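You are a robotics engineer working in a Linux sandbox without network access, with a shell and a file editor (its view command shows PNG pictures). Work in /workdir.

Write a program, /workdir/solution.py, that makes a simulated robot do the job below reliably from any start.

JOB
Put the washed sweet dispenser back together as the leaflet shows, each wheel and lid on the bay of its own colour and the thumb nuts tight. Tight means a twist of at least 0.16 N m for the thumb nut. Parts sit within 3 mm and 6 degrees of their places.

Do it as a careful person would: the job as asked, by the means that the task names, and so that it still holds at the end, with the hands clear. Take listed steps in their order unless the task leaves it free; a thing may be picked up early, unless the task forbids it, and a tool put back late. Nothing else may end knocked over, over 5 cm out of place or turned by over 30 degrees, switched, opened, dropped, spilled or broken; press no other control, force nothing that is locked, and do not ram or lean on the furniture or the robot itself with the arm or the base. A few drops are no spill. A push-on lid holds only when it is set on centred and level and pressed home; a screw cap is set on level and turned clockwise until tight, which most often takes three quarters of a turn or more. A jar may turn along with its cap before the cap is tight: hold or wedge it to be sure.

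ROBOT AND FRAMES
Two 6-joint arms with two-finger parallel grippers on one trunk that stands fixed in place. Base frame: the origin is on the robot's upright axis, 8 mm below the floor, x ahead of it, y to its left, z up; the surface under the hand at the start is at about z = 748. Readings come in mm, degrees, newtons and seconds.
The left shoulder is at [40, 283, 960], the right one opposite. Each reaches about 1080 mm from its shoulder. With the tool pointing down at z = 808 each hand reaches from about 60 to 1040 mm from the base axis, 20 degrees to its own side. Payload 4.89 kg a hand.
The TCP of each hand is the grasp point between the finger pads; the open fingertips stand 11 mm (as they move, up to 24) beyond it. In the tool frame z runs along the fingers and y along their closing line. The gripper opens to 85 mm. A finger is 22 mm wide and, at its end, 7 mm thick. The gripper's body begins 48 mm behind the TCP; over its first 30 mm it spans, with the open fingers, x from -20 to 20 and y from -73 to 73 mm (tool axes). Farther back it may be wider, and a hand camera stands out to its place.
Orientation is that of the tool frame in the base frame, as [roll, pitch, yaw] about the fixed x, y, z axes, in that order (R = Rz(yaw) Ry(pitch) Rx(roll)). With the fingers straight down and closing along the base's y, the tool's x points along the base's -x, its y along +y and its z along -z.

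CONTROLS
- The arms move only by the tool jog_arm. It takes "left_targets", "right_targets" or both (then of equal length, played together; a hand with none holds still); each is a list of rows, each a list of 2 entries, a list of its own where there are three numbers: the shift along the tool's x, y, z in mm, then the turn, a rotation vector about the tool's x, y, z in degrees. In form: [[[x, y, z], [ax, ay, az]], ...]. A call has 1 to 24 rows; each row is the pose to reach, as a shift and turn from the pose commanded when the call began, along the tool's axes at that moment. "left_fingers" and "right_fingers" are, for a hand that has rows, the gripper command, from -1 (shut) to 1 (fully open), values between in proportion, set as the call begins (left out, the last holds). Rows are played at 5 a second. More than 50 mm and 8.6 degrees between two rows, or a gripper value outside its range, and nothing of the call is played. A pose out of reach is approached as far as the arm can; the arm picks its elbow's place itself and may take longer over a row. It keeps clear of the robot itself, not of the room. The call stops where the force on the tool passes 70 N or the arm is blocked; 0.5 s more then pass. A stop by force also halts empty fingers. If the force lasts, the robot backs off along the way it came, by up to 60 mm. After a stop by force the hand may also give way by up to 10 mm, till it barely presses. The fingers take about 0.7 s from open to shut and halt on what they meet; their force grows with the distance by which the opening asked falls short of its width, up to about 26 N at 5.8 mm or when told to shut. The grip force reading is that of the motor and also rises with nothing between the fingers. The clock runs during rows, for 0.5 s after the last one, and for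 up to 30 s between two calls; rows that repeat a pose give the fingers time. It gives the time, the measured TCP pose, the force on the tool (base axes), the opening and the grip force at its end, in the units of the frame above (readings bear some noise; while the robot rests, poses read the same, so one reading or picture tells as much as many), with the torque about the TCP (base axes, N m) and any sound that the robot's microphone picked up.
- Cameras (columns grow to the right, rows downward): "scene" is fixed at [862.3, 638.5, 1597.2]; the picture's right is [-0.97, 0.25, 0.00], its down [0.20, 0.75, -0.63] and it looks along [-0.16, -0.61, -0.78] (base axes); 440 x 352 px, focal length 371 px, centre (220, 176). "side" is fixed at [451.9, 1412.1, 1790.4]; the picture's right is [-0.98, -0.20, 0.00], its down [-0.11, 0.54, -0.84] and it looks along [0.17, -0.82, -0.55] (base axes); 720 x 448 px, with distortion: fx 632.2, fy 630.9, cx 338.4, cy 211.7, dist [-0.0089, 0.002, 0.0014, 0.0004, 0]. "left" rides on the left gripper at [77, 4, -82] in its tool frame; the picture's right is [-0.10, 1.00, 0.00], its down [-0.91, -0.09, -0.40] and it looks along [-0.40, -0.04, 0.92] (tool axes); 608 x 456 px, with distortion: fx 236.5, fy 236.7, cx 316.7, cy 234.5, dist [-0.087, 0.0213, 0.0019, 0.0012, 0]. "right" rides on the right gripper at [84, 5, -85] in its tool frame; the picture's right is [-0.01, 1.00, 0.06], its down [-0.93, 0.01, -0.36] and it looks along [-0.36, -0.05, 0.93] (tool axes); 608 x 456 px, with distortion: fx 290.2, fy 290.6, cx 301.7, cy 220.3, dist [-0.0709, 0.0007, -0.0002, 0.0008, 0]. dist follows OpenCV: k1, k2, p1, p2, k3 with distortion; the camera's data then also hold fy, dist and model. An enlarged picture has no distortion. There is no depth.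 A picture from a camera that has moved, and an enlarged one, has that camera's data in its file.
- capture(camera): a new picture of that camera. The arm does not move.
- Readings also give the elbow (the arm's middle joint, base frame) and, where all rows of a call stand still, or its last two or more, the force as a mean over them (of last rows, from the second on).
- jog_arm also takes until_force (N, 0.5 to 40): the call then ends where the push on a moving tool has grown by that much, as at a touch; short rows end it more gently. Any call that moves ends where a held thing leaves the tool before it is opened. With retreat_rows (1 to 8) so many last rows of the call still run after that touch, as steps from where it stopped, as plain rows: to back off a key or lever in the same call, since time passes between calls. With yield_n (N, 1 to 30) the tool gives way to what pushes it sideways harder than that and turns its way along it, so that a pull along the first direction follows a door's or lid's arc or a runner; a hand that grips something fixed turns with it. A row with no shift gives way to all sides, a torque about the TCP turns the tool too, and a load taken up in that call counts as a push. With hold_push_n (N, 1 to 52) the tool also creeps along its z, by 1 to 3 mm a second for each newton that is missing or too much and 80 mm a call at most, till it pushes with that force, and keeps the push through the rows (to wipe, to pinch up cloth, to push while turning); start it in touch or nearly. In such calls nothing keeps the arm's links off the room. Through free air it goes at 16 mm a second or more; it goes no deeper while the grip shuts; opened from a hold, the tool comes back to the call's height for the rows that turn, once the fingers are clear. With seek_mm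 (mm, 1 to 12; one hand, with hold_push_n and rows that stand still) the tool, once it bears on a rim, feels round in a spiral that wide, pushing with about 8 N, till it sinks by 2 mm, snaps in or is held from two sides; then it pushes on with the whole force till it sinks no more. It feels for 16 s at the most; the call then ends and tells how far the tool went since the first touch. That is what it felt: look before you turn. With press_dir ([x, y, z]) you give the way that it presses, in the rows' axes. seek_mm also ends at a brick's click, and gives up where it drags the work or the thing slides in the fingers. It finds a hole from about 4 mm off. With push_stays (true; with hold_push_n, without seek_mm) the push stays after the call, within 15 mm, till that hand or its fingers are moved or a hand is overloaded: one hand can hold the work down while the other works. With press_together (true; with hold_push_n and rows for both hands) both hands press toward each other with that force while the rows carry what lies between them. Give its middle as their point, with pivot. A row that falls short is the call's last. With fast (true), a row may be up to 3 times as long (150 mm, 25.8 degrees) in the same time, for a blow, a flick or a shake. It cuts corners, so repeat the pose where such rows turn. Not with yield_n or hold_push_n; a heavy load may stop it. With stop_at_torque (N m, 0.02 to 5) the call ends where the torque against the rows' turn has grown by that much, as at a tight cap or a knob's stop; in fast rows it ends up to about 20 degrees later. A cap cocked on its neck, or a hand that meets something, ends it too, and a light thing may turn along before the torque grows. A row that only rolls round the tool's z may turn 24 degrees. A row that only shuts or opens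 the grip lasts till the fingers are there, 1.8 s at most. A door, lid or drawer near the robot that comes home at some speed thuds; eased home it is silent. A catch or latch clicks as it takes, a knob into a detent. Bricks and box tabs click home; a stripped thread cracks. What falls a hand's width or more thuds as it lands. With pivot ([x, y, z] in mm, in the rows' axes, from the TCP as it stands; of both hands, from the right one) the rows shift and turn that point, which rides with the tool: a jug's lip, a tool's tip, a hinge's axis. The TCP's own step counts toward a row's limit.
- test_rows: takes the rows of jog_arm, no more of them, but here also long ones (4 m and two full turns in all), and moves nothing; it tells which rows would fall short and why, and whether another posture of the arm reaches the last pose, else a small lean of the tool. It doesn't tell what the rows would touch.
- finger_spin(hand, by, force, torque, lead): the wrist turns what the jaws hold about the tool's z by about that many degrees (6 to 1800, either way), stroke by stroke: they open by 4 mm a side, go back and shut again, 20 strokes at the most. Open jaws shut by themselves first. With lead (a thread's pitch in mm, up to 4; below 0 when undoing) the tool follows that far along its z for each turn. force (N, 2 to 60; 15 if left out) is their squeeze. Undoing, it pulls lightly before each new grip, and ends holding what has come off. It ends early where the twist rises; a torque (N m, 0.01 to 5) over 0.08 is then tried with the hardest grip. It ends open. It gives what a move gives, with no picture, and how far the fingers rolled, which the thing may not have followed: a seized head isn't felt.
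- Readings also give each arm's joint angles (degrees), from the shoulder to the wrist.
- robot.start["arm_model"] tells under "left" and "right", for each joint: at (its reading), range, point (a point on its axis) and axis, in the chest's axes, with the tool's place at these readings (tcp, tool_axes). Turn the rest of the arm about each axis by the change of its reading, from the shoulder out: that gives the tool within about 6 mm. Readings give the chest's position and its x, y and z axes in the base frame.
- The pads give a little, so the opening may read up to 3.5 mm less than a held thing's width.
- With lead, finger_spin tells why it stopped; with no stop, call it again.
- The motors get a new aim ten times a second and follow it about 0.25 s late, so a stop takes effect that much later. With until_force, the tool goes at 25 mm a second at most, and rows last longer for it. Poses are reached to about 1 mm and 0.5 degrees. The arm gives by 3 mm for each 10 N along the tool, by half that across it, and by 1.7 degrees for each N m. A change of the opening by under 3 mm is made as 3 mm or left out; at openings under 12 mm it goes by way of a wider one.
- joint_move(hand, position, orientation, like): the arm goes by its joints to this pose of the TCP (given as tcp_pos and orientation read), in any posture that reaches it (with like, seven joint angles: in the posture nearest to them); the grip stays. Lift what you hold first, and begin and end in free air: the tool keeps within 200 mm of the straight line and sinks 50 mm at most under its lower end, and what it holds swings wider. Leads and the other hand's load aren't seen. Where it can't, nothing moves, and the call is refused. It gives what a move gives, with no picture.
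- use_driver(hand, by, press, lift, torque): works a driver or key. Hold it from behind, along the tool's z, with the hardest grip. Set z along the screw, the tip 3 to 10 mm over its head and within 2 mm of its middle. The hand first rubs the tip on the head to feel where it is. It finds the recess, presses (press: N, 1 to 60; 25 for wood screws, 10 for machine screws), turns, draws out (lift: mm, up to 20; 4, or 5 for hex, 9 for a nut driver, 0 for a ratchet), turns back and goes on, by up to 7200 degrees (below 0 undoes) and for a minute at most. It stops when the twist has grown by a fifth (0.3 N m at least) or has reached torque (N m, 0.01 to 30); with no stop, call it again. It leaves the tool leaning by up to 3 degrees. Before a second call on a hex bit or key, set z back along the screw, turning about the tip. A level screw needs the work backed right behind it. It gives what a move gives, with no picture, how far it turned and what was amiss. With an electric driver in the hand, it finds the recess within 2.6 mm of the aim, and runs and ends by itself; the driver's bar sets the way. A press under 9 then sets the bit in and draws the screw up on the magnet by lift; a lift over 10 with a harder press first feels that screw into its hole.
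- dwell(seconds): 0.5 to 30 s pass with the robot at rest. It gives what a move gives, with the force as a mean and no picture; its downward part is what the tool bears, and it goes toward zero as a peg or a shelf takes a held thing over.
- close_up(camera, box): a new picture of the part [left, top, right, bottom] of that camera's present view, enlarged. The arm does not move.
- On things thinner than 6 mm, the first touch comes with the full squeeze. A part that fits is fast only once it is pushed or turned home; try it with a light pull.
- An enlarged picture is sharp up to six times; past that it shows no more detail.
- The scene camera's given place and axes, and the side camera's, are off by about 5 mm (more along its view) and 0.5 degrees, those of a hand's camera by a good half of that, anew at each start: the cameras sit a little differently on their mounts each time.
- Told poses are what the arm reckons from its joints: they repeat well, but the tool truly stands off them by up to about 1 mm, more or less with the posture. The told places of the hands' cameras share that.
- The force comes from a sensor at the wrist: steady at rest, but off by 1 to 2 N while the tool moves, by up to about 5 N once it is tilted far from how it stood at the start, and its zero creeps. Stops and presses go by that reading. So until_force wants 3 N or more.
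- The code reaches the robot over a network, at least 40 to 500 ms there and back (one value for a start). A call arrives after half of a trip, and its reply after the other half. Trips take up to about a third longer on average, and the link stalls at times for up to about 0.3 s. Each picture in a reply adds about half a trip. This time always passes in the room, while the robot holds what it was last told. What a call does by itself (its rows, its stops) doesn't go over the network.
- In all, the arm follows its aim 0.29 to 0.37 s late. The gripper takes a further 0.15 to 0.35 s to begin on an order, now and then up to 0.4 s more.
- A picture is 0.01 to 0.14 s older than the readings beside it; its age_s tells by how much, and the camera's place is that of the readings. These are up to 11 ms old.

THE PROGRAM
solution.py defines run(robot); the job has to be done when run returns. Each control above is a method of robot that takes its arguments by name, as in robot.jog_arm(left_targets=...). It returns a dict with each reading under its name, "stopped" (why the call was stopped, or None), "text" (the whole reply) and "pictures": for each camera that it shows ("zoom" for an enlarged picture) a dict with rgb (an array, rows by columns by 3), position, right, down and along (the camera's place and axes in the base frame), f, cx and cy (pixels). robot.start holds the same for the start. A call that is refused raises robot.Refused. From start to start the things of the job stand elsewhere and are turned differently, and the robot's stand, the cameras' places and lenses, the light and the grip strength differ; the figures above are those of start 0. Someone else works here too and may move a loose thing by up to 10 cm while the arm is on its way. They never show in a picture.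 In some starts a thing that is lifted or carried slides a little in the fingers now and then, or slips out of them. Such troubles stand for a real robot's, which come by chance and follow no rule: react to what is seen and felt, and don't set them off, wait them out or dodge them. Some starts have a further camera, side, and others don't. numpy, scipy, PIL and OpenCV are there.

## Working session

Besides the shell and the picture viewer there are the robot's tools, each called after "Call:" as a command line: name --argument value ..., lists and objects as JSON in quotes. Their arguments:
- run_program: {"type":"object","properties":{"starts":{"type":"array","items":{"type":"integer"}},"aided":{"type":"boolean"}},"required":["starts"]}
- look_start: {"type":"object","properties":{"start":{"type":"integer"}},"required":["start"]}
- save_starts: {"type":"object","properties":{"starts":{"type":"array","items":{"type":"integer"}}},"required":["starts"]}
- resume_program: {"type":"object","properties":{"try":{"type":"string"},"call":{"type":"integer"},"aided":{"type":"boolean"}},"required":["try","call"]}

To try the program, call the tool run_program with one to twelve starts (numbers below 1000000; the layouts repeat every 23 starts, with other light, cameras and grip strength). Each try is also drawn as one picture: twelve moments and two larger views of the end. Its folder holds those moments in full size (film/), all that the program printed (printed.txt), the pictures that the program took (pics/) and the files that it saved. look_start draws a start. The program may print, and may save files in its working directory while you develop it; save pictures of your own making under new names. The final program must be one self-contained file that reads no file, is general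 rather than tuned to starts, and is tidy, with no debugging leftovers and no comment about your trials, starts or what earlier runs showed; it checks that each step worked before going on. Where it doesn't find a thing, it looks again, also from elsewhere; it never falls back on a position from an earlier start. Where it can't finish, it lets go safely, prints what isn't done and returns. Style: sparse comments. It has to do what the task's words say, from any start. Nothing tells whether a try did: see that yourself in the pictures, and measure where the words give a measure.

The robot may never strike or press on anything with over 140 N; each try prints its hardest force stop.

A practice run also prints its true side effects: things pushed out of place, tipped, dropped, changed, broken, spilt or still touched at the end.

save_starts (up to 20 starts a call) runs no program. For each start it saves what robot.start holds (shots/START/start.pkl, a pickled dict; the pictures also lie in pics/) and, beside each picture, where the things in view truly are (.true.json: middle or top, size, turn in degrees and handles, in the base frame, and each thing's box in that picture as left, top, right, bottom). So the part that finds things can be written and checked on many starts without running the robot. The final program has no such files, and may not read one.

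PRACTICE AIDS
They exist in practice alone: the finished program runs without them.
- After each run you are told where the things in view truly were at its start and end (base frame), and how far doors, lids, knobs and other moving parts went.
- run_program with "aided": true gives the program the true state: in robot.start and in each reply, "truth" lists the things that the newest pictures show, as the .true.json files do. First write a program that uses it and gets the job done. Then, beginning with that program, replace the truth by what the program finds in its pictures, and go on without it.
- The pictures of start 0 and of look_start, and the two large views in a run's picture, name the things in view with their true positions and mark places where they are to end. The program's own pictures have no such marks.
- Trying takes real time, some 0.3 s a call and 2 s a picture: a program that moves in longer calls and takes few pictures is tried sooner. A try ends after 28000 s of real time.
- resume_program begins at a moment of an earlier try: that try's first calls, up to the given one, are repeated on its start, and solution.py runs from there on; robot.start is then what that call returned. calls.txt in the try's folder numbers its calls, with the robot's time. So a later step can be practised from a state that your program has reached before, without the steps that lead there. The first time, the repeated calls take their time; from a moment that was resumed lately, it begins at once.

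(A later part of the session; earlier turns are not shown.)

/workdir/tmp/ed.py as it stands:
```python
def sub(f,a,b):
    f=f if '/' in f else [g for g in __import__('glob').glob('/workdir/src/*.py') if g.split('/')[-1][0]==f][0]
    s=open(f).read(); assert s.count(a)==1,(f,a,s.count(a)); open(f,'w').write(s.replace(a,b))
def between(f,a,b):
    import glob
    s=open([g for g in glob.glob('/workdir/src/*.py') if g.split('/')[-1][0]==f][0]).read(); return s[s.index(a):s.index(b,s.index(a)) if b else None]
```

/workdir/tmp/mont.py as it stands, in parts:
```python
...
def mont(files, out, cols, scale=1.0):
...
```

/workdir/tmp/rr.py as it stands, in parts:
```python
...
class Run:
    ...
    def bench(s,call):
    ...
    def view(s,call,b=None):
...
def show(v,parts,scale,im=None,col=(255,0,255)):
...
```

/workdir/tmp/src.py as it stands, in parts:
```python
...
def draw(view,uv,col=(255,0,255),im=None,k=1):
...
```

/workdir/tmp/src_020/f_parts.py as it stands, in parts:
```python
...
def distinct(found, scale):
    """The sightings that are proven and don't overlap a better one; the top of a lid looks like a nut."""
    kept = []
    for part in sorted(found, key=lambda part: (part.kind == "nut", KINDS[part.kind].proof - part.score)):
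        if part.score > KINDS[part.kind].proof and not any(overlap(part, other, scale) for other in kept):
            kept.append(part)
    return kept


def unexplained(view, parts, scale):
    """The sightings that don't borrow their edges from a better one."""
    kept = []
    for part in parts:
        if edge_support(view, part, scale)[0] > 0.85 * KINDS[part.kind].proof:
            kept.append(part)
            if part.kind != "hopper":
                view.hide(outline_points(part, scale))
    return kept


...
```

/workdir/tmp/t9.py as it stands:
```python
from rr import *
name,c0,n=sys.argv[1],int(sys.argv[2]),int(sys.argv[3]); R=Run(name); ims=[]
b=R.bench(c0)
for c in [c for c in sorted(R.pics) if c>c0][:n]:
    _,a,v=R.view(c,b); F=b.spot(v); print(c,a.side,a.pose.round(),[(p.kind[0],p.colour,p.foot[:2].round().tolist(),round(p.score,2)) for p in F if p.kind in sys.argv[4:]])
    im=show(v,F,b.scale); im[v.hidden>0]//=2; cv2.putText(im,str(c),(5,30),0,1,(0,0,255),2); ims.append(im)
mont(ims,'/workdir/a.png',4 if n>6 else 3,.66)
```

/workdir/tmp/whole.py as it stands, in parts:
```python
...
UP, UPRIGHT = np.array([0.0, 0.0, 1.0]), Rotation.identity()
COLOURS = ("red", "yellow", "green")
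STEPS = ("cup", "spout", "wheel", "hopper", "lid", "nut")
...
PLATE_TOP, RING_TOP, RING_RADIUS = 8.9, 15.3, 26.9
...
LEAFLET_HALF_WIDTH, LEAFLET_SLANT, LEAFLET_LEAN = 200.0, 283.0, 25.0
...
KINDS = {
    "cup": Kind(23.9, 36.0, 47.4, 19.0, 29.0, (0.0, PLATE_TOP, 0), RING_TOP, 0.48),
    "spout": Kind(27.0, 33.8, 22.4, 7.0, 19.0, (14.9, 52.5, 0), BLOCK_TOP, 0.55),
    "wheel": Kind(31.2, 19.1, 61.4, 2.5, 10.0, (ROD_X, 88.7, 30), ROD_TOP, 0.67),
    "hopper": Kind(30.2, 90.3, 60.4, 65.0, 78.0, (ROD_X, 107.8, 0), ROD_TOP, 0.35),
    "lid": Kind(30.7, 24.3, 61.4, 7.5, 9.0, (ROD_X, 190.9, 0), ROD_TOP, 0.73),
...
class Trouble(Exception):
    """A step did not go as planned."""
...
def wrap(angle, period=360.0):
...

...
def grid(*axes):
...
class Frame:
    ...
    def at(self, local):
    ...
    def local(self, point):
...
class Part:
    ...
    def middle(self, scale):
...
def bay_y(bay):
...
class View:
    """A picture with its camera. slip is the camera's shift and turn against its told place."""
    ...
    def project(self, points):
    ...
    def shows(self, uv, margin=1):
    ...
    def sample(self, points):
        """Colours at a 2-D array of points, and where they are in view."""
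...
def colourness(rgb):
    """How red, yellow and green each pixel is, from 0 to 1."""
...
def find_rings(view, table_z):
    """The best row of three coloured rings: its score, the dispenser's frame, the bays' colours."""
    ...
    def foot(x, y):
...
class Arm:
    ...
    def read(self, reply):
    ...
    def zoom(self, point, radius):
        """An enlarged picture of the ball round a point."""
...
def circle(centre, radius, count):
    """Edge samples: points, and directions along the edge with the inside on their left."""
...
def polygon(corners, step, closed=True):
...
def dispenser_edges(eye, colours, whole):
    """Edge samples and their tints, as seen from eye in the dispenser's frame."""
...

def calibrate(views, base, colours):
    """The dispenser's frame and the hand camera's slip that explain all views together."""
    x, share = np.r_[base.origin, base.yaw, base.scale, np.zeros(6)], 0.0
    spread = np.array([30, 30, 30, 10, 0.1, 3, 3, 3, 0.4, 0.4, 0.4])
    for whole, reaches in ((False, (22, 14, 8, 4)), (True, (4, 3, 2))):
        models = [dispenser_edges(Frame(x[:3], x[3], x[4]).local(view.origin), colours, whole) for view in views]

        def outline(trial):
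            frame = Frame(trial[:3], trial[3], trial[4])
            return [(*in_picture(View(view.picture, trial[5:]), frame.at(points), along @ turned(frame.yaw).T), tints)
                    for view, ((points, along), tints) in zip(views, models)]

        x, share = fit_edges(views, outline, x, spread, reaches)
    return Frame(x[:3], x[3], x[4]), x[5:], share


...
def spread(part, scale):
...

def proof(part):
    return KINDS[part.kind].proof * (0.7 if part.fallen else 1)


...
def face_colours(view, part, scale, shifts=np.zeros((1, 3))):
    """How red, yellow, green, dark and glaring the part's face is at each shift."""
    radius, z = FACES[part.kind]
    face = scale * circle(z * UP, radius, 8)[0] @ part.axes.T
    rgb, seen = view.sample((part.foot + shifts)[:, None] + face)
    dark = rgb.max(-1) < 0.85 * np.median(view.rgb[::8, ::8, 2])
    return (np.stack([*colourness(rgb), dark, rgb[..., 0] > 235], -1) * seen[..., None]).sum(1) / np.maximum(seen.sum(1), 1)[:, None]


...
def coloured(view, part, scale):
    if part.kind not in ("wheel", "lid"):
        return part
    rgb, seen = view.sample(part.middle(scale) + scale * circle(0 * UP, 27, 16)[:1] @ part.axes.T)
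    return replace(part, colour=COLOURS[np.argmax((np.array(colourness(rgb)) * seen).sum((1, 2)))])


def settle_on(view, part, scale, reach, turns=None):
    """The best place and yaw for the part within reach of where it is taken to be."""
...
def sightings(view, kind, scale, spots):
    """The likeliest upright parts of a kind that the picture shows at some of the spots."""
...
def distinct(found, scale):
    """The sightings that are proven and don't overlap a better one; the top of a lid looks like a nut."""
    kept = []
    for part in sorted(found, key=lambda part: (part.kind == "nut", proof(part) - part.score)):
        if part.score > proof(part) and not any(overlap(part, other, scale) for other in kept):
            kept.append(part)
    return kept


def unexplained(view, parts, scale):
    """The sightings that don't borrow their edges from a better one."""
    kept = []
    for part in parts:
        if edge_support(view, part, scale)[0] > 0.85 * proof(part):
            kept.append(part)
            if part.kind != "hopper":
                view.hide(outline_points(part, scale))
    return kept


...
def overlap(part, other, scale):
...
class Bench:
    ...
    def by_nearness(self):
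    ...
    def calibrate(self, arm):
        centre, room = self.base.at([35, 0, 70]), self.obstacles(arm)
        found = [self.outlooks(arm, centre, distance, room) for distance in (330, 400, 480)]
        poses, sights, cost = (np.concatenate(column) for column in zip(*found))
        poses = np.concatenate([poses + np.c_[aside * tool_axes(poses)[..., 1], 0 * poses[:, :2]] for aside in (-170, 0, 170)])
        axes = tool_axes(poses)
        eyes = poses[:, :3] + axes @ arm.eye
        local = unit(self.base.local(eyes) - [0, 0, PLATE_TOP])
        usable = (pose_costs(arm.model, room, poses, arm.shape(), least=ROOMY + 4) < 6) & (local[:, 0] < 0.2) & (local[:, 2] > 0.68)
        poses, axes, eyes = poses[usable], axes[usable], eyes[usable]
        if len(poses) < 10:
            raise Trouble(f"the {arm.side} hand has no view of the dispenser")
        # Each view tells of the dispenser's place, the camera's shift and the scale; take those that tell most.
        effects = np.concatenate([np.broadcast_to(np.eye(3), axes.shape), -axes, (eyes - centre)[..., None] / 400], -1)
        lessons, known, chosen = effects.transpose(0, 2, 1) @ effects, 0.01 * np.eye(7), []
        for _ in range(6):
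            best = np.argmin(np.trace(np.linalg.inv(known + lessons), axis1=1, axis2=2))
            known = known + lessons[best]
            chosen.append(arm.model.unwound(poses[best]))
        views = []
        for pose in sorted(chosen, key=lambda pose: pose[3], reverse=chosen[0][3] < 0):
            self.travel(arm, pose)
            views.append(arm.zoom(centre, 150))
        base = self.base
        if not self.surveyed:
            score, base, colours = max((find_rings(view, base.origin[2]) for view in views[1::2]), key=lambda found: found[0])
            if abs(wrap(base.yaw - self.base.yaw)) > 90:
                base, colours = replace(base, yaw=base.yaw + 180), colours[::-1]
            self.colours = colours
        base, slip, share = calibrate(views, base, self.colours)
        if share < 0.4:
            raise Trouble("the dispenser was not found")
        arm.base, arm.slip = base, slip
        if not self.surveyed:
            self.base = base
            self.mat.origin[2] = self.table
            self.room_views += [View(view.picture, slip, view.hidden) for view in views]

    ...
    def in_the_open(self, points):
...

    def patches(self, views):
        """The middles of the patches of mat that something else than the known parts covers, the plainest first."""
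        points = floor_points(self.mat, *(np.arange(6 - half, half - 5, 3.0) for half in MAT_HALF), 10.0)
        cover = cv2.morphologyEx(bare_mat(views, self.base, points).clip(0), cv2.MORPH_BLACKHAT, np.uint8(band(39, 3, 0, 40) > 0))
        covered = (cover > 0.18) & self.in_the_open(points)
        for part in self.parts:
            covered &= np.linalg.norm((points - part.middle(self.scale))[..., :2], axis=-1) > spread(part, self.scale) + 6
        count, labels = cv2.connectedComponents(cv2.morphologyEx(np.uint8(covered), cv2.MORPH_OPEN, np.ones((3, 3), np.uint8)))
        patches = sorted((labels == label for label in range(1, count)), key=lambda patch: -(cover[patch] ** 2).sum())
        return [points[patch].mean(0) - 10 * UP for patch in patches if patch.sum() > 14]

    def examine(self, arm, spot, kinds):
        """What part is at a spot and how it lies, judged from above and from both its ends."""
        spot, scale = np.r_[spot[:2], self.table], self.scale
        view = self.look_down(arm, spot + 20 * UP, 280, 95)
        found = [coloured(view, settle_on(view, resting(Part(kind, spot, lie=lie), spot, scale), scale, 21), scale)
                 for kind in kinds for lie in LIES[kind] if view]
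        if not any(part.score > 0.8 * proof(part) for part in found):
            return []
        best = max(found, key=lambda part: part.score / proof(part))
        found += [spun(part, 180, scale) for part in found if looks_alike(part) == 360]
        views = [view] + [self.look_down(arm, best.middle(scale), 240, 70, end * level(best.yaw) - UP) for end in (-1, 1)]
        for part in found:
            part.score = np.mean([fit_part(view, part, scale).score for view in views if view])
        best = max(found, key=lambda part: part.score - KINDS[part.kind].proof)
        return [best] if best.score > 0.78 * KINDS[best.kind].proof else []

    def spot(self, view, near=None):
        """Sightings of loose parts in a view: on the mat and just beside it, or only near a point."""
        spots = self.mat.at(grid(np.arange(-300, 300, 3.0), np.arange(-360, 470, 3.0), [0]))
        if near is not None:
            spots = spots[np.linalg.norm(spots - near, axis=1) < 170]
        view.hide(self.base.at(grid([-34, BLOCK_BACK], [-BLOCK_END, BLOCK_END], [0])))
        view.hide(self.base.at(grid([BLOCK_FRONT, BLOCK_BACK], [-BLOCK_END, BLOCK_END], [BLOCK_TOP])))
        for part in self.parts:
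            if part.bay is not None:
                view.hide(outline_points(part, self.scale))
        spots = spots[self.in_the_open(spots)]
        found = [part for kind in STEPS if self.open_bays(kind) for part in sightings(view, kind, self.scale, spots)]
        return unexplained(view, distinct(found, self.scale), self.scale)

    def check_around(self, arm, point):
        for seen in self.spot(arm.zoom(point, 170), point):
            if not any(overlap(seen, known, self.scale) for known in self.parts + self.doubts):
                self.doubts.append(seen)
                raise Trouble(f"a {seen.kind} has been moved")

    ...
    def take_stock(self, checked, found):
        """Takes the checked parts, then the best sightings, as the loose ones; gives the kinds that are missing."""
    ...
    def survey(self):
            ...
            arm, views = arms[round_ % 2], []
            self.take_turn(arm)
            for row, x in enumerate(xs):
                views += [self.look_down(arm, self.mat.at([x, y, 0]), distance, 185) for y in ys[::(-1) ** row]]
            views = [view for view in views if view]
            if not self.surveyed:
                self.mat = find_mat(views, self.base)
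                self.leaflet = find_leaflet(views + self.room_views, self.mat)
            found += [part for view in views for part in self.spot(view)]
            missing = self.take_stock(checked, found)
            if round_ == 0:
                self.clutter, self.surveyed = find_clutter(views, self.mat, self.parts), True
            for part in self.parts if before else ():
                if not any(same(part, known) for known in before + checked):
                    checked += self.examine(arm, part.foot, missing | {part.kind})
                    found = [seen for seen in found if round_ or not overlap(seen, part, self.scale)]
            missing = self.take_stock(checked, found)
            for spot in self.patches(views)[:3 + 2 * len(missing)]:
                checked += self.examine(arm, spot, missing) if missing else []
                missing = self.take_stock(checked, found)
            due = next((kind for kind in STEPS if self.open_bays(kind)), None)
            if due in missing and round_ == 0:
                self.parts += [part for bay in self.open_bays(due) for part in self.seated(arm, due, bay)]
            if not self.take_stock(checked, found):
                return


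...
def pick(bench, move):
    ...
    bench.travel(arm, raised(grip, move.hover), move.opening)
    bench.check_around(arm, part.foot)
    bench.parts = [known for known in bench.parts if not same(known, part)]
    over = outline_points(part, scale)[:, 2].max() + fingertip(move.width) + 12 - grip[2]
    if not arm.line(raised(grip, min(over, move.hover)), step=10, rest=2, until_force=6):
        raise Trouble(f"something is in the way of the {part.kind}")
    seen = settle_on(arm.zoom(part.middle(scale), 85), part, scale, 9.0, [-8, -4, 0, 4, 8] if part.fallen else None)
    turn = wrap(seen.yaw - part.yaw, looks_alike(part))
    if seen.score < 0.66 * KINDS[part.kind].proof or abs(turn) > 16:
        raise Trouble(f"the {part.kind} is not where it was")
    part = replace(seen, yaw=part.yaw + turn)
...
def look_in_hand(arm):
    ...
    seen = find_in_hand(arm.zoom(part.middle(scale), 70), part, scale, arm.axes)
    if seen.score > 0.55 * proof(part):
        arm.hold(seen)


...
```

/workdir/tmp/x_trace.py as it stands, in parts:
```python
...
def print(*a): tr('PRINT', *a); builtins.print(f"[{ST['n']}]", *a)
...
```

View /workdir/a.png

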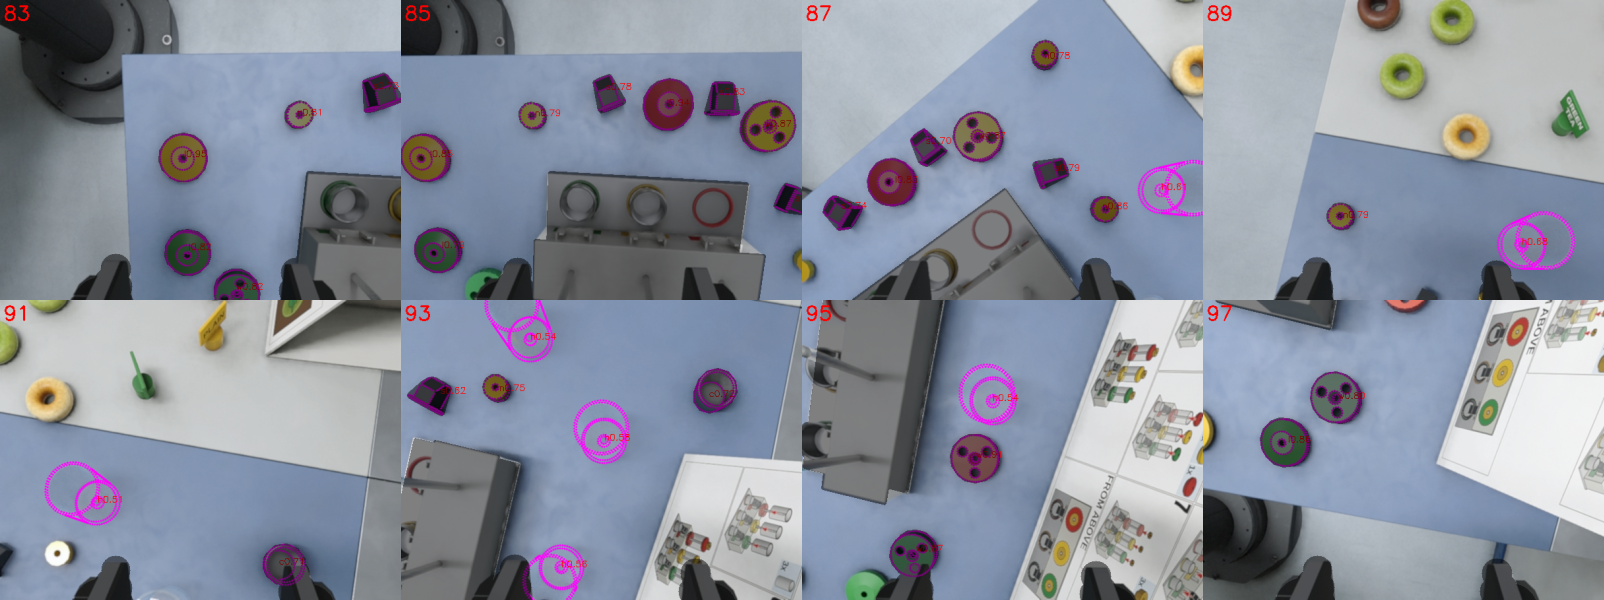

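```bash
cd /workdir/tmp; cat > t10.py <<'E'
from rr import *
H={c:[] for c in COLOURS}
for d in sorted(glob.glob('/workdir/runs/02[04]_*'))+['021_start10']:
    R=Run(d.split('/')[-1]); sv=[r for r in R.rec if r[0]=='survey'][0]; b=R.bench(sv[1])
    for c in [c for c in sorted(R.pics) if c<=sv[1]+60]:
        if c not in R.zooms and not [x for x in R.w if x[0]<c]: 
            f=R.pics[c]; p=json.load(open(f[:-3]+'json')); p['rgb']=cv2.imread(f)[...,::-1].copy(); v=View(p)
        else: v=R.view(c,b)[2]
        for p in b.parts:
            if p.colour and v.shows(v.project(p.foot),10):
                q=settle_on(v,p,b.scale,4.5)
                if q.score<.65: continue
                rgb,seen=v.sample(q.middle(b.scale)+b.scale*circle(0*UP,27,16)[:1]); m=rgb[seen].mean(0)
                H[p.colour].append((np.degrees(np.arctan2(3**.5*(m[1]-m[2]),2*m[0]-m[1]-m[2])),*m))
for c,h in H.items():
    h=np.array(sorted(h)); print(c,len(h),h[:2].round().tolist(),np.median(h[:,0]),h[-2:].round().tolist())
E
python3 t10.py; python3 t9.py 024_start1 196 8 wheel nut hopper
```

```text
red 268 [[-7.0, 160.0, 55.0, 69.0], [-6.0, 150.0, 33.0, 47.0]] 1.9384619 [[8.0, 175.0, 48.0, 27.0], [8.0, 169.0, 43.0, 22.0]]
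yellow 259 [[44.0, 176.0, 133.0, 29.0], [44.0, 184.0, 138.0, 24.0]] 51.687313 [[58.0, 225.0, 221.0, 135.0], [58.0, 254.0, 248.0, 90.0]]
green 256 [[121.0, 30.0, 78.0, 31.0], [122.0, 94.0, 155.0, 96.0]] 131.37099 [[147.0, 121.0, 175.0, 145.0], [149.0, 56.0, 103.0, 79.0]]
200 right [ 452. -117. 1114.  180.   15.] [('h', None, [455.0, -351.0], np.float64(0.41)), ('n', None, [432.0, -132.0], np.float64(0.94)), ('n', None, [384.0, -64.0], np.float64(0.93))]
202 right [ 653. -117. 1115.  180.   15.] []
204 right [ 838. -148. 1113.   80.   15.] [('w', 'green', [879.0, -141.0], np.float64(0.87)), ('w', 'yellow', [962.0, -206.0], np.float64(0.82))]
206 right [ 935. -224. 1084.   40.   35.] [('w', 'yellow', [962.0, -206.0], np.float64(0.91))]
208 right [ 965. -433. 1104.   20.   25.] [('w', 'yellow', [962.0, -206.0], np.float64(0.83))]
210 right [ 813. -412. 1114.   20.   15.] [('w', 'red', [749.0, -364.0], np.float64(0.85)), ('w', 'green', [879.0, -141.0], np.float64(0.75))]
212 right [ 605. -411. 1114.   20.   15.] [('w', 'red', [749.0, -365.0], np.float64(0.87))]
214 right [ 419. -422. 1114.   59.   15.] [('h', None, [455.0, -352.0], np.float64(0.42))]
```

View /workdir/a.png

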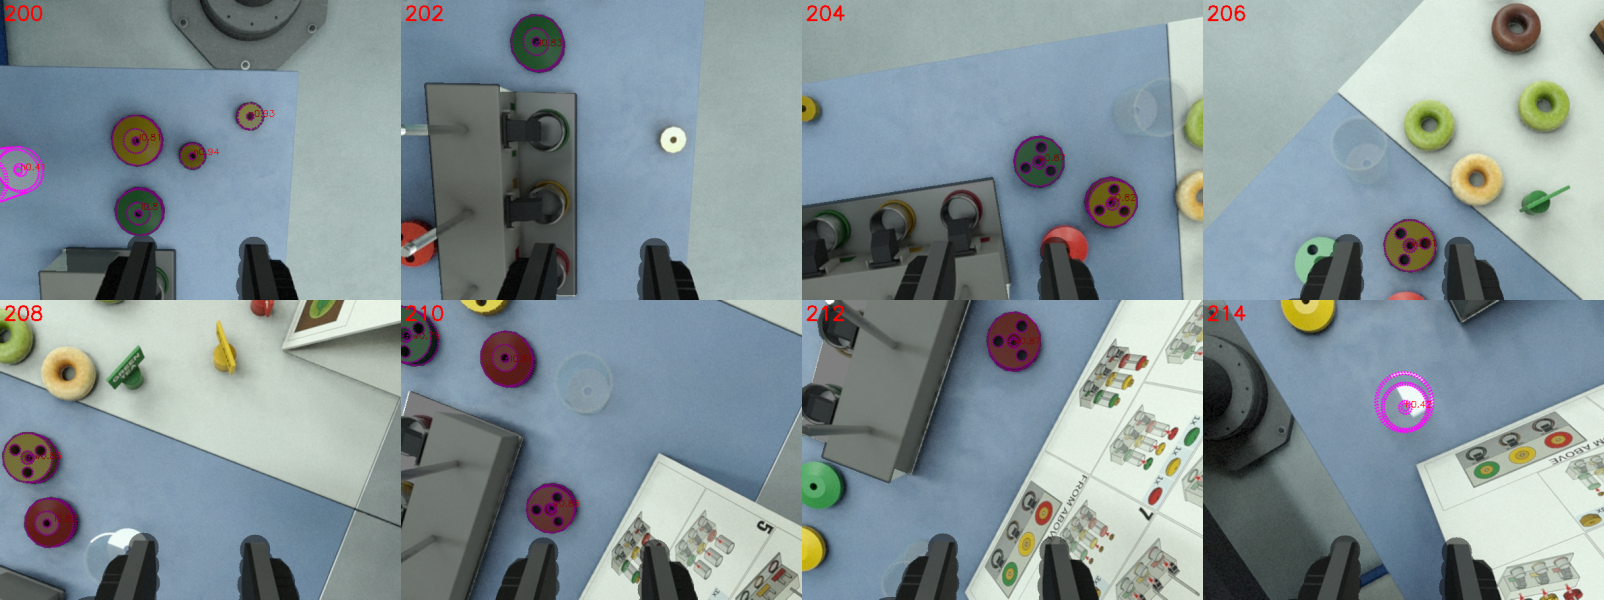

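```bash
cd /workdir/tmp; cat > e6.py <<'E'
from ed import *
sub('f','''    return replace(part, colour=COLOURS[np.argmax((np.array(colourness(rgb)) * seen).sum((1, 2)))])''','''    r, g, b = rgb[seen].sum(0)
    hue = np.degrees(np.arctan2(np.sqrt(3) * (g - b), 2 * r - g - b))
    return replace(part, colour=COLOURS[np.argmin(abs(wrap(hue - HUES)))])''')
sub('a','''COLOURS = ("red", "yellow", "green")''','''COLOURS, HUES = ("red", "yellow", "green"), np.array([2.0, 52.0, 132.0])''')
E
python3 e6.py; grep "SURVEY\|EXAM" ../runs/024_start1/trace.txt | cut -c1-300; cat > t11.py <<'E'
from rr import *
R=Run('024_start1'); b=R.bench(196)
for c in range(200,215,2):
    v=R.view(c,b)[2]; sp=b.mat.at(grid(np.arange(-300,300,3.),np.arange(-360,470,3.),[0])); sp=sp[b.in_the_open(sp)]
    print(c,[(p.kind[0],p.foot[:2].round().tolist(),f'{settle_on(v,p,b.scale,3).score:.2f}') for p in b.parts if p.kind in('hopper','nut') and v.shows(v.project(p.foot),10)], [(p.foot[:2].round().tolist(),f'{p.score:.2f}') for p in sightings(v,'hopper',b.scale,sp)][:4])
R=Run('024_start5'); b=R.bench(100); ims=[]
for c in [c for c in sorted(R.pics) if 156<c<=162]:
    v=R.view(c,b)[2]; p=[p for p in b.parts if p.kind=='nut' and p.foot[1]>200][0]; ims.append(show(v,[settle_on(v,p,b.scale,6)],b.scale))
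mont(ims,'/workdir/a.png',3,.8)
E
python3 t11.py; awk -F'[][ ]' '$2>=155 && $2<=162' ../runs/024_start5/trace.txt | cut -c1-200
```

```text
[60 150s]   EXAM [ 362.8 -588.9  743.5] {'hopper'} []
[67 169s]   EXAM [1005.8  -99.6  743.5] {'hopper'} [('hopper', 0, 0, '0.37', 'err [ 0.3 -0.5 -0.1] tilt 0 dyaw -1.0')]
[67 169s] SURVEY 18 Frame(origin=array([ 688.8, -187.6,  743.5]), yaw=np.float64(270.0024480831766), scale=np.float64(0.9596341423107547)) leaflet 1.08 h0.37 c0.74 c0.72 w0.87 s0.74 c0.67 w0.85 w0.83 l0.89 s0.70 l0.83 l0.80 s0.60 h0.40 h0.39 n0.97 n0.82 n0.76
[221 536s]   EXAM [ 879.2 -141.5  743.5] {'wheel', 'nut', 'hopper'} [('wheel', 0, 75, '0.84', 'err [ 0.4 -0.5 -0.3] tilt 0 dyaw -0.5')]
[228 558s]   EXAM [608.4 -35.2 743.5] {'nut', 'hopper'} [('nut', 0, 19, '0.90', 'err [-0.5  0.  -0.3] tilt 0 dyaw -14.5')]
[235 573s]   EXAM [ 350.1 -590.1  743.5] {'hopper'} []
[243 598s]   EXAM [ 897.8 -358.4  743.5] {'hopper'} [('hopper', 0, 0, '0.36', 'err [-0.2 -0.1 -0.1] tilt 0 dyaw -2.9')]
[251 619s]   EXAM [1006.   -95.3  743.5] {'hopper'} [('hopper', 0, 0, '0.33', 'err [ 0.4 -0.8 -0.1] tilt 0 dyaw -1.0')]
[251 619s] SURVEY 18 Frame(origin=array([ 688.8, -187.6,  743.5]), yaw=np.float64(270.0024480831766), scale=np.float64(0.9596341423107547)) leaflet 1.08 w0.84 n0.90 h0.36 h0.33 w0.91 w0.87 l0.83 l0.82 l0.81 h0.42 n0.94 n0.93
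200 [('h', [455.0, -352.0], '0.41'), ('n', [432.0, -132.0], '0.94'), ('n', [384.0, -64.0], '0.93')] [([455.0, -351.0], '0.41'), ([489.0, -185.0], '0.20'), ([371.0, -65.0], '0.12'), ([439.0, -141.0], '0.11')]
202 [('n', [610.0, -36.0], '0.87')] [([703.0, -329.0], '0.17'), ([580.0, -310.0], '0.21'), ([722.0, -357.0], '0.15'), ([757.0, -309.0], '0.13')]
204 [('h', [1003.0, -99.0], '0.24'), ('n', [610.0, -36.0], '0.56')] [([1003.0, -99.0], '0.25'), ([889.0, -236.0], '0.14'), ([986.0, -152.0], '0.16'), ([870.0, -134.0], '0.18')]
206 [('h', [1003.0, -99.0], '0.30')] [([1003.0, -101.0], '0.26'), ([1054.0, -215.0], '0.20'), ([1067.0, -143.0], '0.17'), ([1093.0, -312.0], '0.14')]
208 [('h', [899.0, -356.0], '0.21')] [([1074.0, -177.0], '0.20'), ([1063.0, -249.0], '0.24'), ([899.0, -356.0], '0.23'), ([881.0, -335.0], '0.13')]
210 [('h', [899.0, -356.0], '0.32')] [([899.0, -356.0], '0.32'), ([764.0, -367.0], '0.20'), ([850.0, -230.0], '0.14'), ([896.0, -279.0], '0.13')]
212 [] [([457.0, -231.0], '0.17'), ([740.0, -424.0], '0.10'), ([735.0, -368.0], '0.15'), ([547.0, -217.0], '0.15')]
214 [('h', [455.0, -352.0], '0.42')] [([455.0, -352.0], '0.42'), ([357.0, -203.0], '0.13'), ([640.0, -412.0], '0.10'), ([338.0, -175.0], '0.11')]
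[157 406s]   seen nut 0.56 [10.1 -0.9  0. ] 
[157 406s]   seen nut 0.19 [22.5 10.6  0. ] 
[157 406s]   seen nut 0.45 [ 9.8 -1.   0. ] 
[157 406s]   seen wheel 0.05 [5.5 7.4 0. ] 
[157 406s]   seen wheel 0.15 [22.9 -0.1  0. ] 
[162 418s]   EXAM [864.4 223.2 734.3] {'nut', 'wheel'} []
```

View /workdir/a.png

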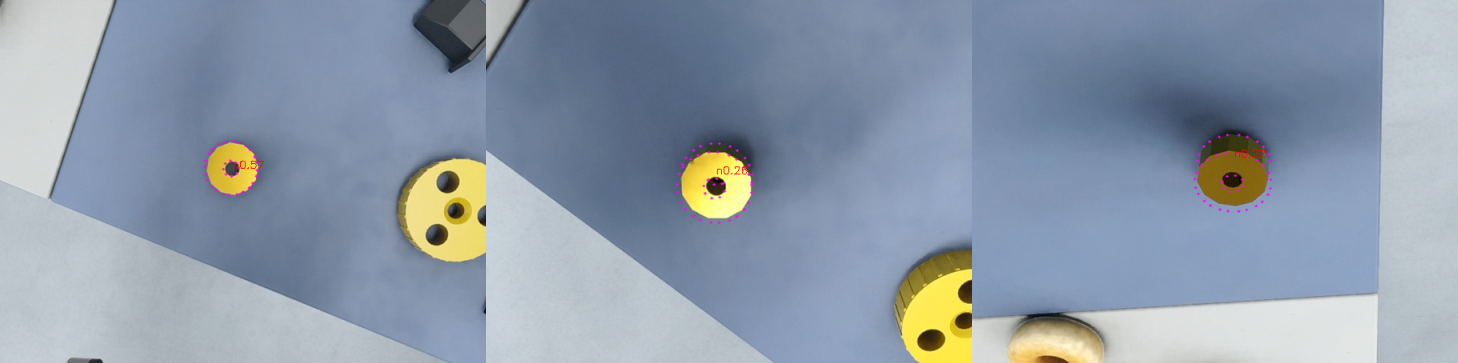

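```bash
cd /workdir/tmp; cat > t12.py <<'E'
from rr import *
for d in sorted(glob.glob('/workdir/runs/02[0-9]_*')):
    R=Run(d.split('/')[-1]); sv=[r for r in R.rec if r[0]=='survey'][0]; b=R.bench(sv[1])
    print(d[-11:],' | '.join(f"{a.slip.round(1)} {a.base.origin.round(1)} {a.base.yaw:.1f} {a.base.scale:.3f}" for a in b.arms))
R=Run('024_start5'); b=R.bench(50); ims=[]
for c in sorted(R.pics)[:6]:
    _,a,v=R.view(c,b); e,_=dispenser_edges(a.base.local(v.origin),b.colours,True); ims.append(draw(v,v.project(a.base.at(e[0]))))
mont(ims,'/workdir/a.png',3,.8)
E
python3 t12.py
```

```text
/020_start0 [ 2.2  0.8  2.6  0.1 -0.  -0.1] [756.4 -16.4 748.2] 349.6 1.000 | [-0.3  1.   9.4 -0.1 -0.2  0.1] [756.4 -16.5 748. ] 349.5 1.001
/020_start1 [ 3.3 -0.  -6.2  0.2  0.2 -0. ] [ 688.9 -187.5  743.5] 270.0 0.960 | [-0.3  1.1  0.9 -0.1 -0.3  0.1] [ 688.7 -186.6  743.6] 270.0 0.960
020_start13 [ 3.2  0.3 -0.7 -0.1 -0.1 -0.1] [715.2 -89.7 741.2] 280.7 0.935 | [-0.8 -1.5 -0.5 -0.3  0.   0.1] [716.7 -89.3 742.5] 280.6 0.935
020_start14 [ 0.9  0.3  2.1 -0.2 -0.3  0.1] [756.2  22.  746.1] 355.1 1.014 | [-2.2 -3.1 -2.1 -0.1 -0.5  0. ] [756.5  22.1 746.2] 355.1 1.015
/020_start3 [-1.5 -2.8  5.1  0.2  0.2  0. ] [ 648.6 -391.9  734.1] 318.9 0.963 | [-1.4  0.5 -6.2 -0.2  0.1 -0. ] [ 647.7 -391.5  734. ] 319.0 0.964
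/020_start4 [ 2.7 -0.5 -1.1 -0.  -0.1 -0.3] [775.1  -3.9 747. ] 332.4 0.927 | [-1.4  1.8 -1.6 -0.2 -0.   0. ] [774.9  -4.4 746.7] 332.3 0.927
/020_start5 [-0.1 -0.7 -3.  -0.1  0.1 -0.1] [700.6  -9.  734.5] 297.0 0.921 | [-1.5  2.  -6.7 -0.   0.  -0.2] [700.5  -9.4 733.8] 297.0 0.919
/020_start7 [ 0.2  0.7 -8.4  0.3 -0.1 -0. ] [ 609.9 -428.4  733. ] 342.4 1.013 | [-1.5  2.4  3.3 -0.1  0.1  0.3] [ 611.1 -427.7  733.5] 342.5 1.014
021_start10 [ 0.4  2.5  6.7  0.2  0.  -0.1] [655.4  37.3 741.4] 283.5 0.924 | [-0.1  1.4  4.6 -0.3  0.1 -0.1] [655.9  37.2 741.4] 283.4 0.923
/021_start2 [ 1.   1.6  5.3 -0.   0.3 -0. ] [605.8 -57.8 740.7] 280.2 1.010 | [ 4.2 -1.3 -3.1 -0.2 -0.1 -0.1] [606.  -57.  741.5] 280.1 1.011
/021_start3 [-1.3 -3.2  4.   0.1  0.2 -0.1] [ 648.7 -392.   734.9] 319.0 0.963 | [-1.4  0.5 -6.1 -0.2  0.1 -0. ] [ 647.8 -391.5  734. ] 319.0 0.964
/024_start1 [ 3.5  0.2 -6.3  0.2  0.2 -0. ] [ 688.8 -187.6  743.5] 270.0 0.960 | [-0.4  1.   0.8 -0.1 -0.3  0.1] [ 688.7 -186.7  743.4] 270.1 0.960
/024_start2 [1.  2.2 4.8 0.  0.3 0. ] [605.9 -57.9 740.7] 280.2 1.011 | [ 4.1 -1.4 -3.4 -0.2 -0.1 -0.1] [605.9 -57.  741.3] 280.1 1.012
/024_start4 [ 2.4 -0.  -1.3  0.  -0.  -0.3] [775.2  -3.8 746.9] 332.4 0.928 | [-1.7  2.1 -1.8 -0.2  0.   0. ] [774.8  -4.3 746.5] 332.3 0.928
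/024_start5 [ 0.3 -1.3 -2.3 -0.1  0.1 -0.1] [700.7  -8.9 734.3] 297.0 0.919 | [-8.3 -7.2  7.1 -0.2  2.2 -1.3] [680.3 -15.3 741.6] 299.4 0.862
```

View /workdir/a.png

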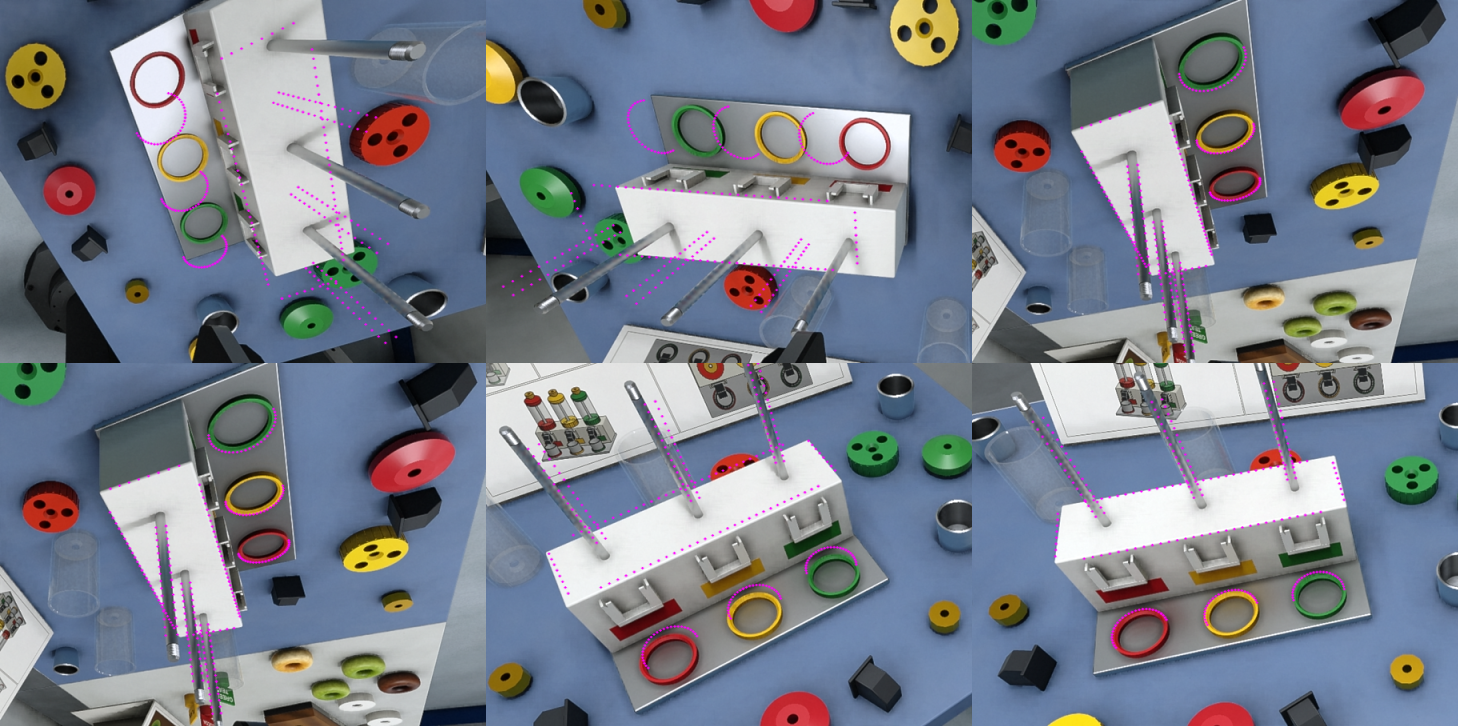

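```bash
cd /workdir/tmp; cat > e7.py <<'E'
from ed import *
sub('e','def calibrate(views, base, colours):','''def rings_in_all(views, table_z):
    """The frame and colours of the row of rings that suits all views, at whatever height that takes."""
    def agreement(guess):
        frame, colours = guess
        rings = frame.at([circle(np.array([0, bay_y(colours.index(colour)), RING_TOP]), RING_RADIUS - 2, 24)[0] for colour in COLOURS])
        return sum(np.trace((np.array(colourness(rgb)) * seen).sum(2)) for rgb, seen in (view.sample(rings) for view in views))

    guesses = []
    for view in views:
        _, frame, colours = find_rings(view, table_z)
        for more in np.arange(-0.12, 0.12, 0.004) if frame else ():
            ray = frame.origin + RING_TOP * UP - view.origin
            guesses.append((Frame(frame.origin + more * ray, frame.yaw, frame.scale * (1 + more)), colours))
    if not guesses:
        raise Trouble("the dispenser was not found")
    return max(guesses, key=agreement)


def calibrate(views, base, colours):''')
sub('g','''            score, base, colours = max((find_rings(view, base.origin[2]) for view in views[1::2]), key=lambda found: found[0])
''','''            base, colours = rings_in_all(views, self.table)
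''')
E
python3 e7.py; cat > t13.py <<'E'
from rr import *
for d in sorted(glob.glob('/workdir/runs/02[0-9]_*'))[int(sys.argv[1])::2]:
    R=Run(d.split('/')[-1]); sv=[r for r in R.rec if r[0]=='survey'][0]; b=R.bench(sv[1]); C=sorted(R.pics); out=[]
    for cs in (C[:6],C[6:12]):
        V=[]
        for c in cs:
            f=R.pics[c]; p=json.load(open(f[:-3]+'json')); p['rgb']=cv2.imread(f)[...,::-1].copy(); V.append(View(p,hidden=R.view(c,b)[2].hidden if c in R.zooms else None))
        g,col=rings_in_all(V,745.)
        if abs(wrap(g.yaw-b.base.yaw))>90: g,col=replace(g,yaw=g.yaw+180),col[::-1]
        base,slip,share=calibrate(V,g,col)
        out.append(f'{(g.origin-b.base.origin).round()} {g.scale/b.scale:.2f} -> {(base.origin-b.base.origin).round(1)} {share:.2f}')
    print(d[-11:],' | '.join(out))
E
(python3 t13.py 0 > o1.txt 2>&1 & python3 t13.py 1 > o2.txt 2>&1; wait; cat o1.txt o2.txt)
```

```text
/020_start0 [-0.  1. -3.] 0.99 -> [0.  0.1 0.1] 0.91 | [-3. -1.  0.] 1.00 -> [-0. -0.  0.] 0.93
020_start13 [ 1.  0. -0.] 1.00 -> [1.5 0.4 1.3] 0.91 | [-0.  1. -3.] 1.01 -> [-0.  0. -0.] 0.95
/020_start3 [-1. -2. -7.] 0.99 -> [-0.8  0.4 -0.1] 0.93 | [ 1. -3. -3.] 1.01 -> [-0.  0. -0.] 0.93
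/020_start5 [-1.  0. -4.] 0.99 -> [-0.  -0.3 -0.7] 0.91 | [-1. -1. -4.] 0.99 -> [0. 0. 0.] 0.93
021_start10 [-2. -5. -9.] 1.01 -> [ 0.5 -0.1  0. ] 0.91 | [ 2.  1. -4.] 1.04 -> [ 0. -0. -0.] 0.93
/021_start3 [-1. -2. -8.] 0.99 -> [-1.   0.5 -0.9] 0.93 | [-1.  0. -1.] 1.01 -> [0. 0. 0.] 0.90
/024_start2 [ 0. -3. -8.] 1.00 -> [-0.   0.8  0.6] 0.93 | [ 0.  2. -3.] 1.01 -> [-0. -0. -0.] 0.94
/024_start5 [-1. -2. -7.] 1.01 -> [-0.3 -0.4 -0.2] 0.91 | [-1. -0. -3.] 1.01 -> [-0.  0.  0.] 0.93
/020_start1 [-2.  2. -3.] 1.01 -> [-0.2  0.9  0.1] 0.93 | [ 0. -2.  3.] 1.00 -> [ 0. -0.  0.] 0.91
020_start14 [-0.  1. -3.] 1.01 -> [-0.3 -0.2 -0.1] 0.93 | [ 3. -6. -6.] 0.99 -> [-0.  0.  0.] 0.92
/020_start4 [ 3. -0. -7.] 1.01 -> [-0.2 -0.5 -0.3] 0.95 | [ 1. -0. -7.] 1.01 -> [ 0.  0. -0.] 0.95
/020_start7 [ 1. -4. -3.] 1.02 -> [1.2 0.7 0.5] 0.93 | [ 4. -0. -2.] 0.99 -> [-0.  0. -0.] 0.84
/021_start2 [-1.  1. -3.] 1.00 -> [0.2 0.8 0.8] 0.93 | [  4.  -3. -11.] 1.01 -> [-0. -0. -0.] 0.94
/024_start1 [-2.  2. -3.] 1.01 -> [-0.1  0.9 -0.1] 0.91 | [  8.  -4. -12.] 1.03 -> [-0. -0.  0.] 0.93
/024_start4 [-1. -4. -2.] 1.00 -> [-0.4 -0.5 -0.4] 0.95 | [-0. -0. -4.] 1.00 -> [-0. -0. -0.] 0.94
```

```bash
cd /workdir/tmp; cat > stats.py <<'E'
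import re,glob,sys,numpy as np
S={};H={};Dn={}
for f in sorted(sum((glob.glob(f'/workdir/runs/{g}_*/trace.txt') for g in sys.argv[1:]),[])):
    L=open(f).read().split('\n')
    for i,l in enumerate(L):
        m=re.search(r'seen (\w+) ([-\d.]+)',l)
        if m and 'jog_arm' in L[i-1] and 'seen' not in L[i+1]: S.setdefault(m[1],[]).append((float(m[2]),'!' if 'PRINT' in L[i+1] else ''))
        m=re.search(r'in hand (\w+) ([-\d.]+)',l)
        if m: H.setdefault(m[1],[]).append(float(m[2]))
        m=re.search(r'down (\w+) \[(.*)\]',l)
        if m: Dn.setdefault(m[1],[]).append([float(x) for x in m[2].split()])
for k in S: print(k,'pick',' '.join(f'{a}{b}' for a,b in sorted(S[k])[:12]),'| hand',sorted(H[k])[:4],'| down',np.min(Dn[k],0),np.max(Dn[k],0))
E
python3 stats.py 020 024
```

```text
cup pick 0.01! 0.01! 0.01! 0.04! 0.04! 0.56 0.59 0.6 0.61 0.61 0.62 0.62 | hand [0.53, 0.57, 0.6, 0.6] | down [-0.9 -1.2 -1.4] [1.3 1.2 0.4]
spout pick 0.1! 0.55 0.56 0.57 0.58 0.65 0.67 0.67 0.69 0.7 0.71 0.71 | hand [0.33, 0.34, 0.34, 0.34] | down [-0.6 -0.7 -1.1] [1.1 0.9 1.4]
wheel pick 0.75 0.77 0.79 0.8 0.83 0.84 0.86 0.86 0.87 0.87 0.87 0.87 | hand [0.59, 0.6, 0.62, 0.63] | down [-0.9 -0.6 -0.3] [1.  1.2 1.5]
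hopper pick 0.38 0.38 0.42 0.42 0.43 0.45 0.46 0.46 0.47 0.5 0.5 0.52 | hand [0.25, 0.29, 0.29, 0.3] | down [-1.1 -1.   0. ] [1.4 1.3 1.2]
lid pick 0.64 0.66 0.68 0.69 0.73 0.75 0.76 0.76 0.77 0.78 0.79 0.8 | hand [0.64, 0.68, 0.7, 0.74] | down [-0.9 -0.6 -0.1] [0.9 0.7 1.2]
nut pick 0.67 0.74 0.75 0.77 0.78 0.79 0.79 0.79 0.8 0.8 0.8 0.81 | hand [0.63, 0.64, 0.64, 0.68] | down [-0.8 -1.  -1.9] [ 1.3  0.8 10.3]
```

```bash
cd /workdir/tmp; cat > e8.py <<'E'
from ed import *
sub('e','bay_y(colours.index(colour)), RING_TOP])','bay_y(colours.index(colour)), RING_TOP - 3])')
sub('g','share < 0.4','share < 0.68')
sub('g','''        poses, axes, eyes = poses[usable]''','''        usable &= self.rng.random(len(poses)) < 0.8  # so that a second attempt looks from elsewhere
        poses, axes, eyes = poses[usable]''')
sub('i','0.66 * KINDS[part.kind].proof','0.52 * KINDS[part.kind].proof')
sub('g','''        if not any(part.score > 0.8 * proof(part) for part in found):
            return []
        best = max(found, key=lambda part: part.score / proof(part))
''','''        others = [part for part in self.parts if np.linalg.norm((part.middle(scale) - spot)[:2]) > 10]
        found = [part for part in found if not any(overlap(part, other, scale) for other in others)]
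        best = max(found, key=proven, default=None)
        if best is None or proven(best) < 0.5:
            return []
''')
sub('g','''        best = max(found, key=lambda part: part.score - KINDS[part.kind].proof)
        return [best] if best.score > 0.78 * KINDS[best.kind].proof else []
''','''        found = [part for part in found if proven(part) > 0.7]
        return sorted(found, key=lambda part: KINDS[part.kind].proof - part.score)[:1]
''')
sub('f','''def proof(part):
    return KINDS[part.kind].proof * (0.7 if part.fallen else 1)''','''def proven(part):
    return part.score / KINDS[part.kind].proof''')
sub('f','proof(part) - part.score','KINDS[part.kind].proof - part.score')
sub('f','part.score > proof(part) and','proven(part) > 1 and')
sub('f','0.85 * proof(part)','0.85 * KINDS[part.kind].proof')
sub('i','seen.score < 0.52 * KINDS[part.kind].proof','proven(seen) < 0.52')
sub('i','seen.score > 0.55 * proof(part)','proven(seen) > 0.5')
sub('g','''        """Sightings of loose parts in a view: on the mat and just beside it, or only near a point."""''','''        """The sure and all sightings of loose parts in a view: on the mat and just beside it, or only near a point."""''')
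sub('g','''        return unexplained(view, distinct(found, self.scale), self.scale)
''','''        return unexplained(view, distinct(found, self.scale), self.scale), found
''')
sub('g','for seen in self.spot(arm.zoom(point, 170), point):','for seen in self.spot(arm.zoom(point, 170), point)[0]:')
sub('g','''            found += [part for view in views for part in self.spot(view)]
''','''            sure, faint = (sum(column, []) for column in zip(*map(self.spot, views)))
            found += sure
''')
sub('g','''            for spot in self.patches(views)[:3 + 2 * len(missing)]:
                checked += self.examine(arm, spot, missing) if missing else []
                missing = self.take_stock(checked, found)
''','''            leads = before + sorted((part for part in faint if 0.6 < proven(part)), key=proven, reverse=True)
            leads = [part.middle(self.scale) for part in leads if part.kind in missing and self.vacant(part.middle(self.scale))]
            for spot in leads[:1] + self.patches(views)[:3 + 2 * len(missing)] + leads[1:8]:
                if missing and self.vacant(spot):
                    checked += self.examine(arm, spot, missing)
                    missing = self.take_stock(checked, found)
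''')
sub('g','''    def patches(''','''    def vacant(self, points):
        return np.all([np.linalg.norm((points - part.middle(self.scale))[..., :2], axis=-1) > spread(part, self.scale) + 6
                       for part in self.parts], 0) & self.in_the_open(points)

    def patches(''')
sub('g','''        covered = (cover > 0.18) & self.in_the_open(points)
        for part in self.parts:
            covered &= np.linalg.norm((points - part.middle(self.scale))[..., :2], axis=-1) > spread(part, self.scale) + 6
        count, labels = cv2.connectedComponents(cv2.morphologyEx(np.uint8(covered), cv2.MORPH_OPEN''','''        covered = np.uint8((cover > 0.18) & self.vacant(points))
        count, labels = cv2.connectedComponents(cv2.morphologyEx(covered, cv2.MORPH_OPEN''')
sub('f','rgb[..., 0] > 235','rgb[..., 0] > 205')
sub('/workdir/tmp/t9.py','b.spot(v)','b.spot(v)[0]')
E
python3 e8.py; grep -n "proof(" ../src/*.py; cat > t14.py <<'E'
from rr import *
ims=[]
for name in ('020_start5','020_start14','020_start0','020_start7'):
    R=Run(name); sv=[r for r in R.rec if r[0]=='survey'][0]; b=R.bench(sv[1]); L=np.radians(LEAFLET_LEAN); W=LEAFLET_HALF_WIDTH; T=LEAFLET_SLANT*np.array([np.sin(L),0,np.cos(L)])
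    P=b.leaflet.at(polygon([[0,-W,0],[0,W,0],T+[0,W,0],T-[0,W,0]],6)[0]); V=[R.view(c,b)[2] for c in sorted(R.pics)[12:20]] if R.zooms else None
    if V is None:
        V=[]
        for c in sorted(R.pics)[12:20]:
            f=R.pics[c]; p=json.load(open(f[:-3]+'json')); p['rgb']=cv2.imread(f)[...,::-1].copy(); V.append(View(p,b.by_nearness()[0].slip))
    sc=View(pickle.load(open(f'/workdir/shots/{R.n}/start.pkl','rb'))['pictures']['right'],b.arms[0].slip)
    ims+=[draw(v,v.project(P)) for v in V[5:]+[sc]]
mont(ims,'/workdir/a.png',4,.66)
E
python3 t14.py; python3 t9.py 024_start1 200 1 nut;python3 t14.py
```

```text
../src/g_bench.py:225:        return [part for part in found[:1] if min(seen.score for seen in found) > 0.85 * proof(part)
202 right [ 653. -117. 1115.  180.   15.] [('n', None, [610.0, -36.0], np.float64(0.87))]
```

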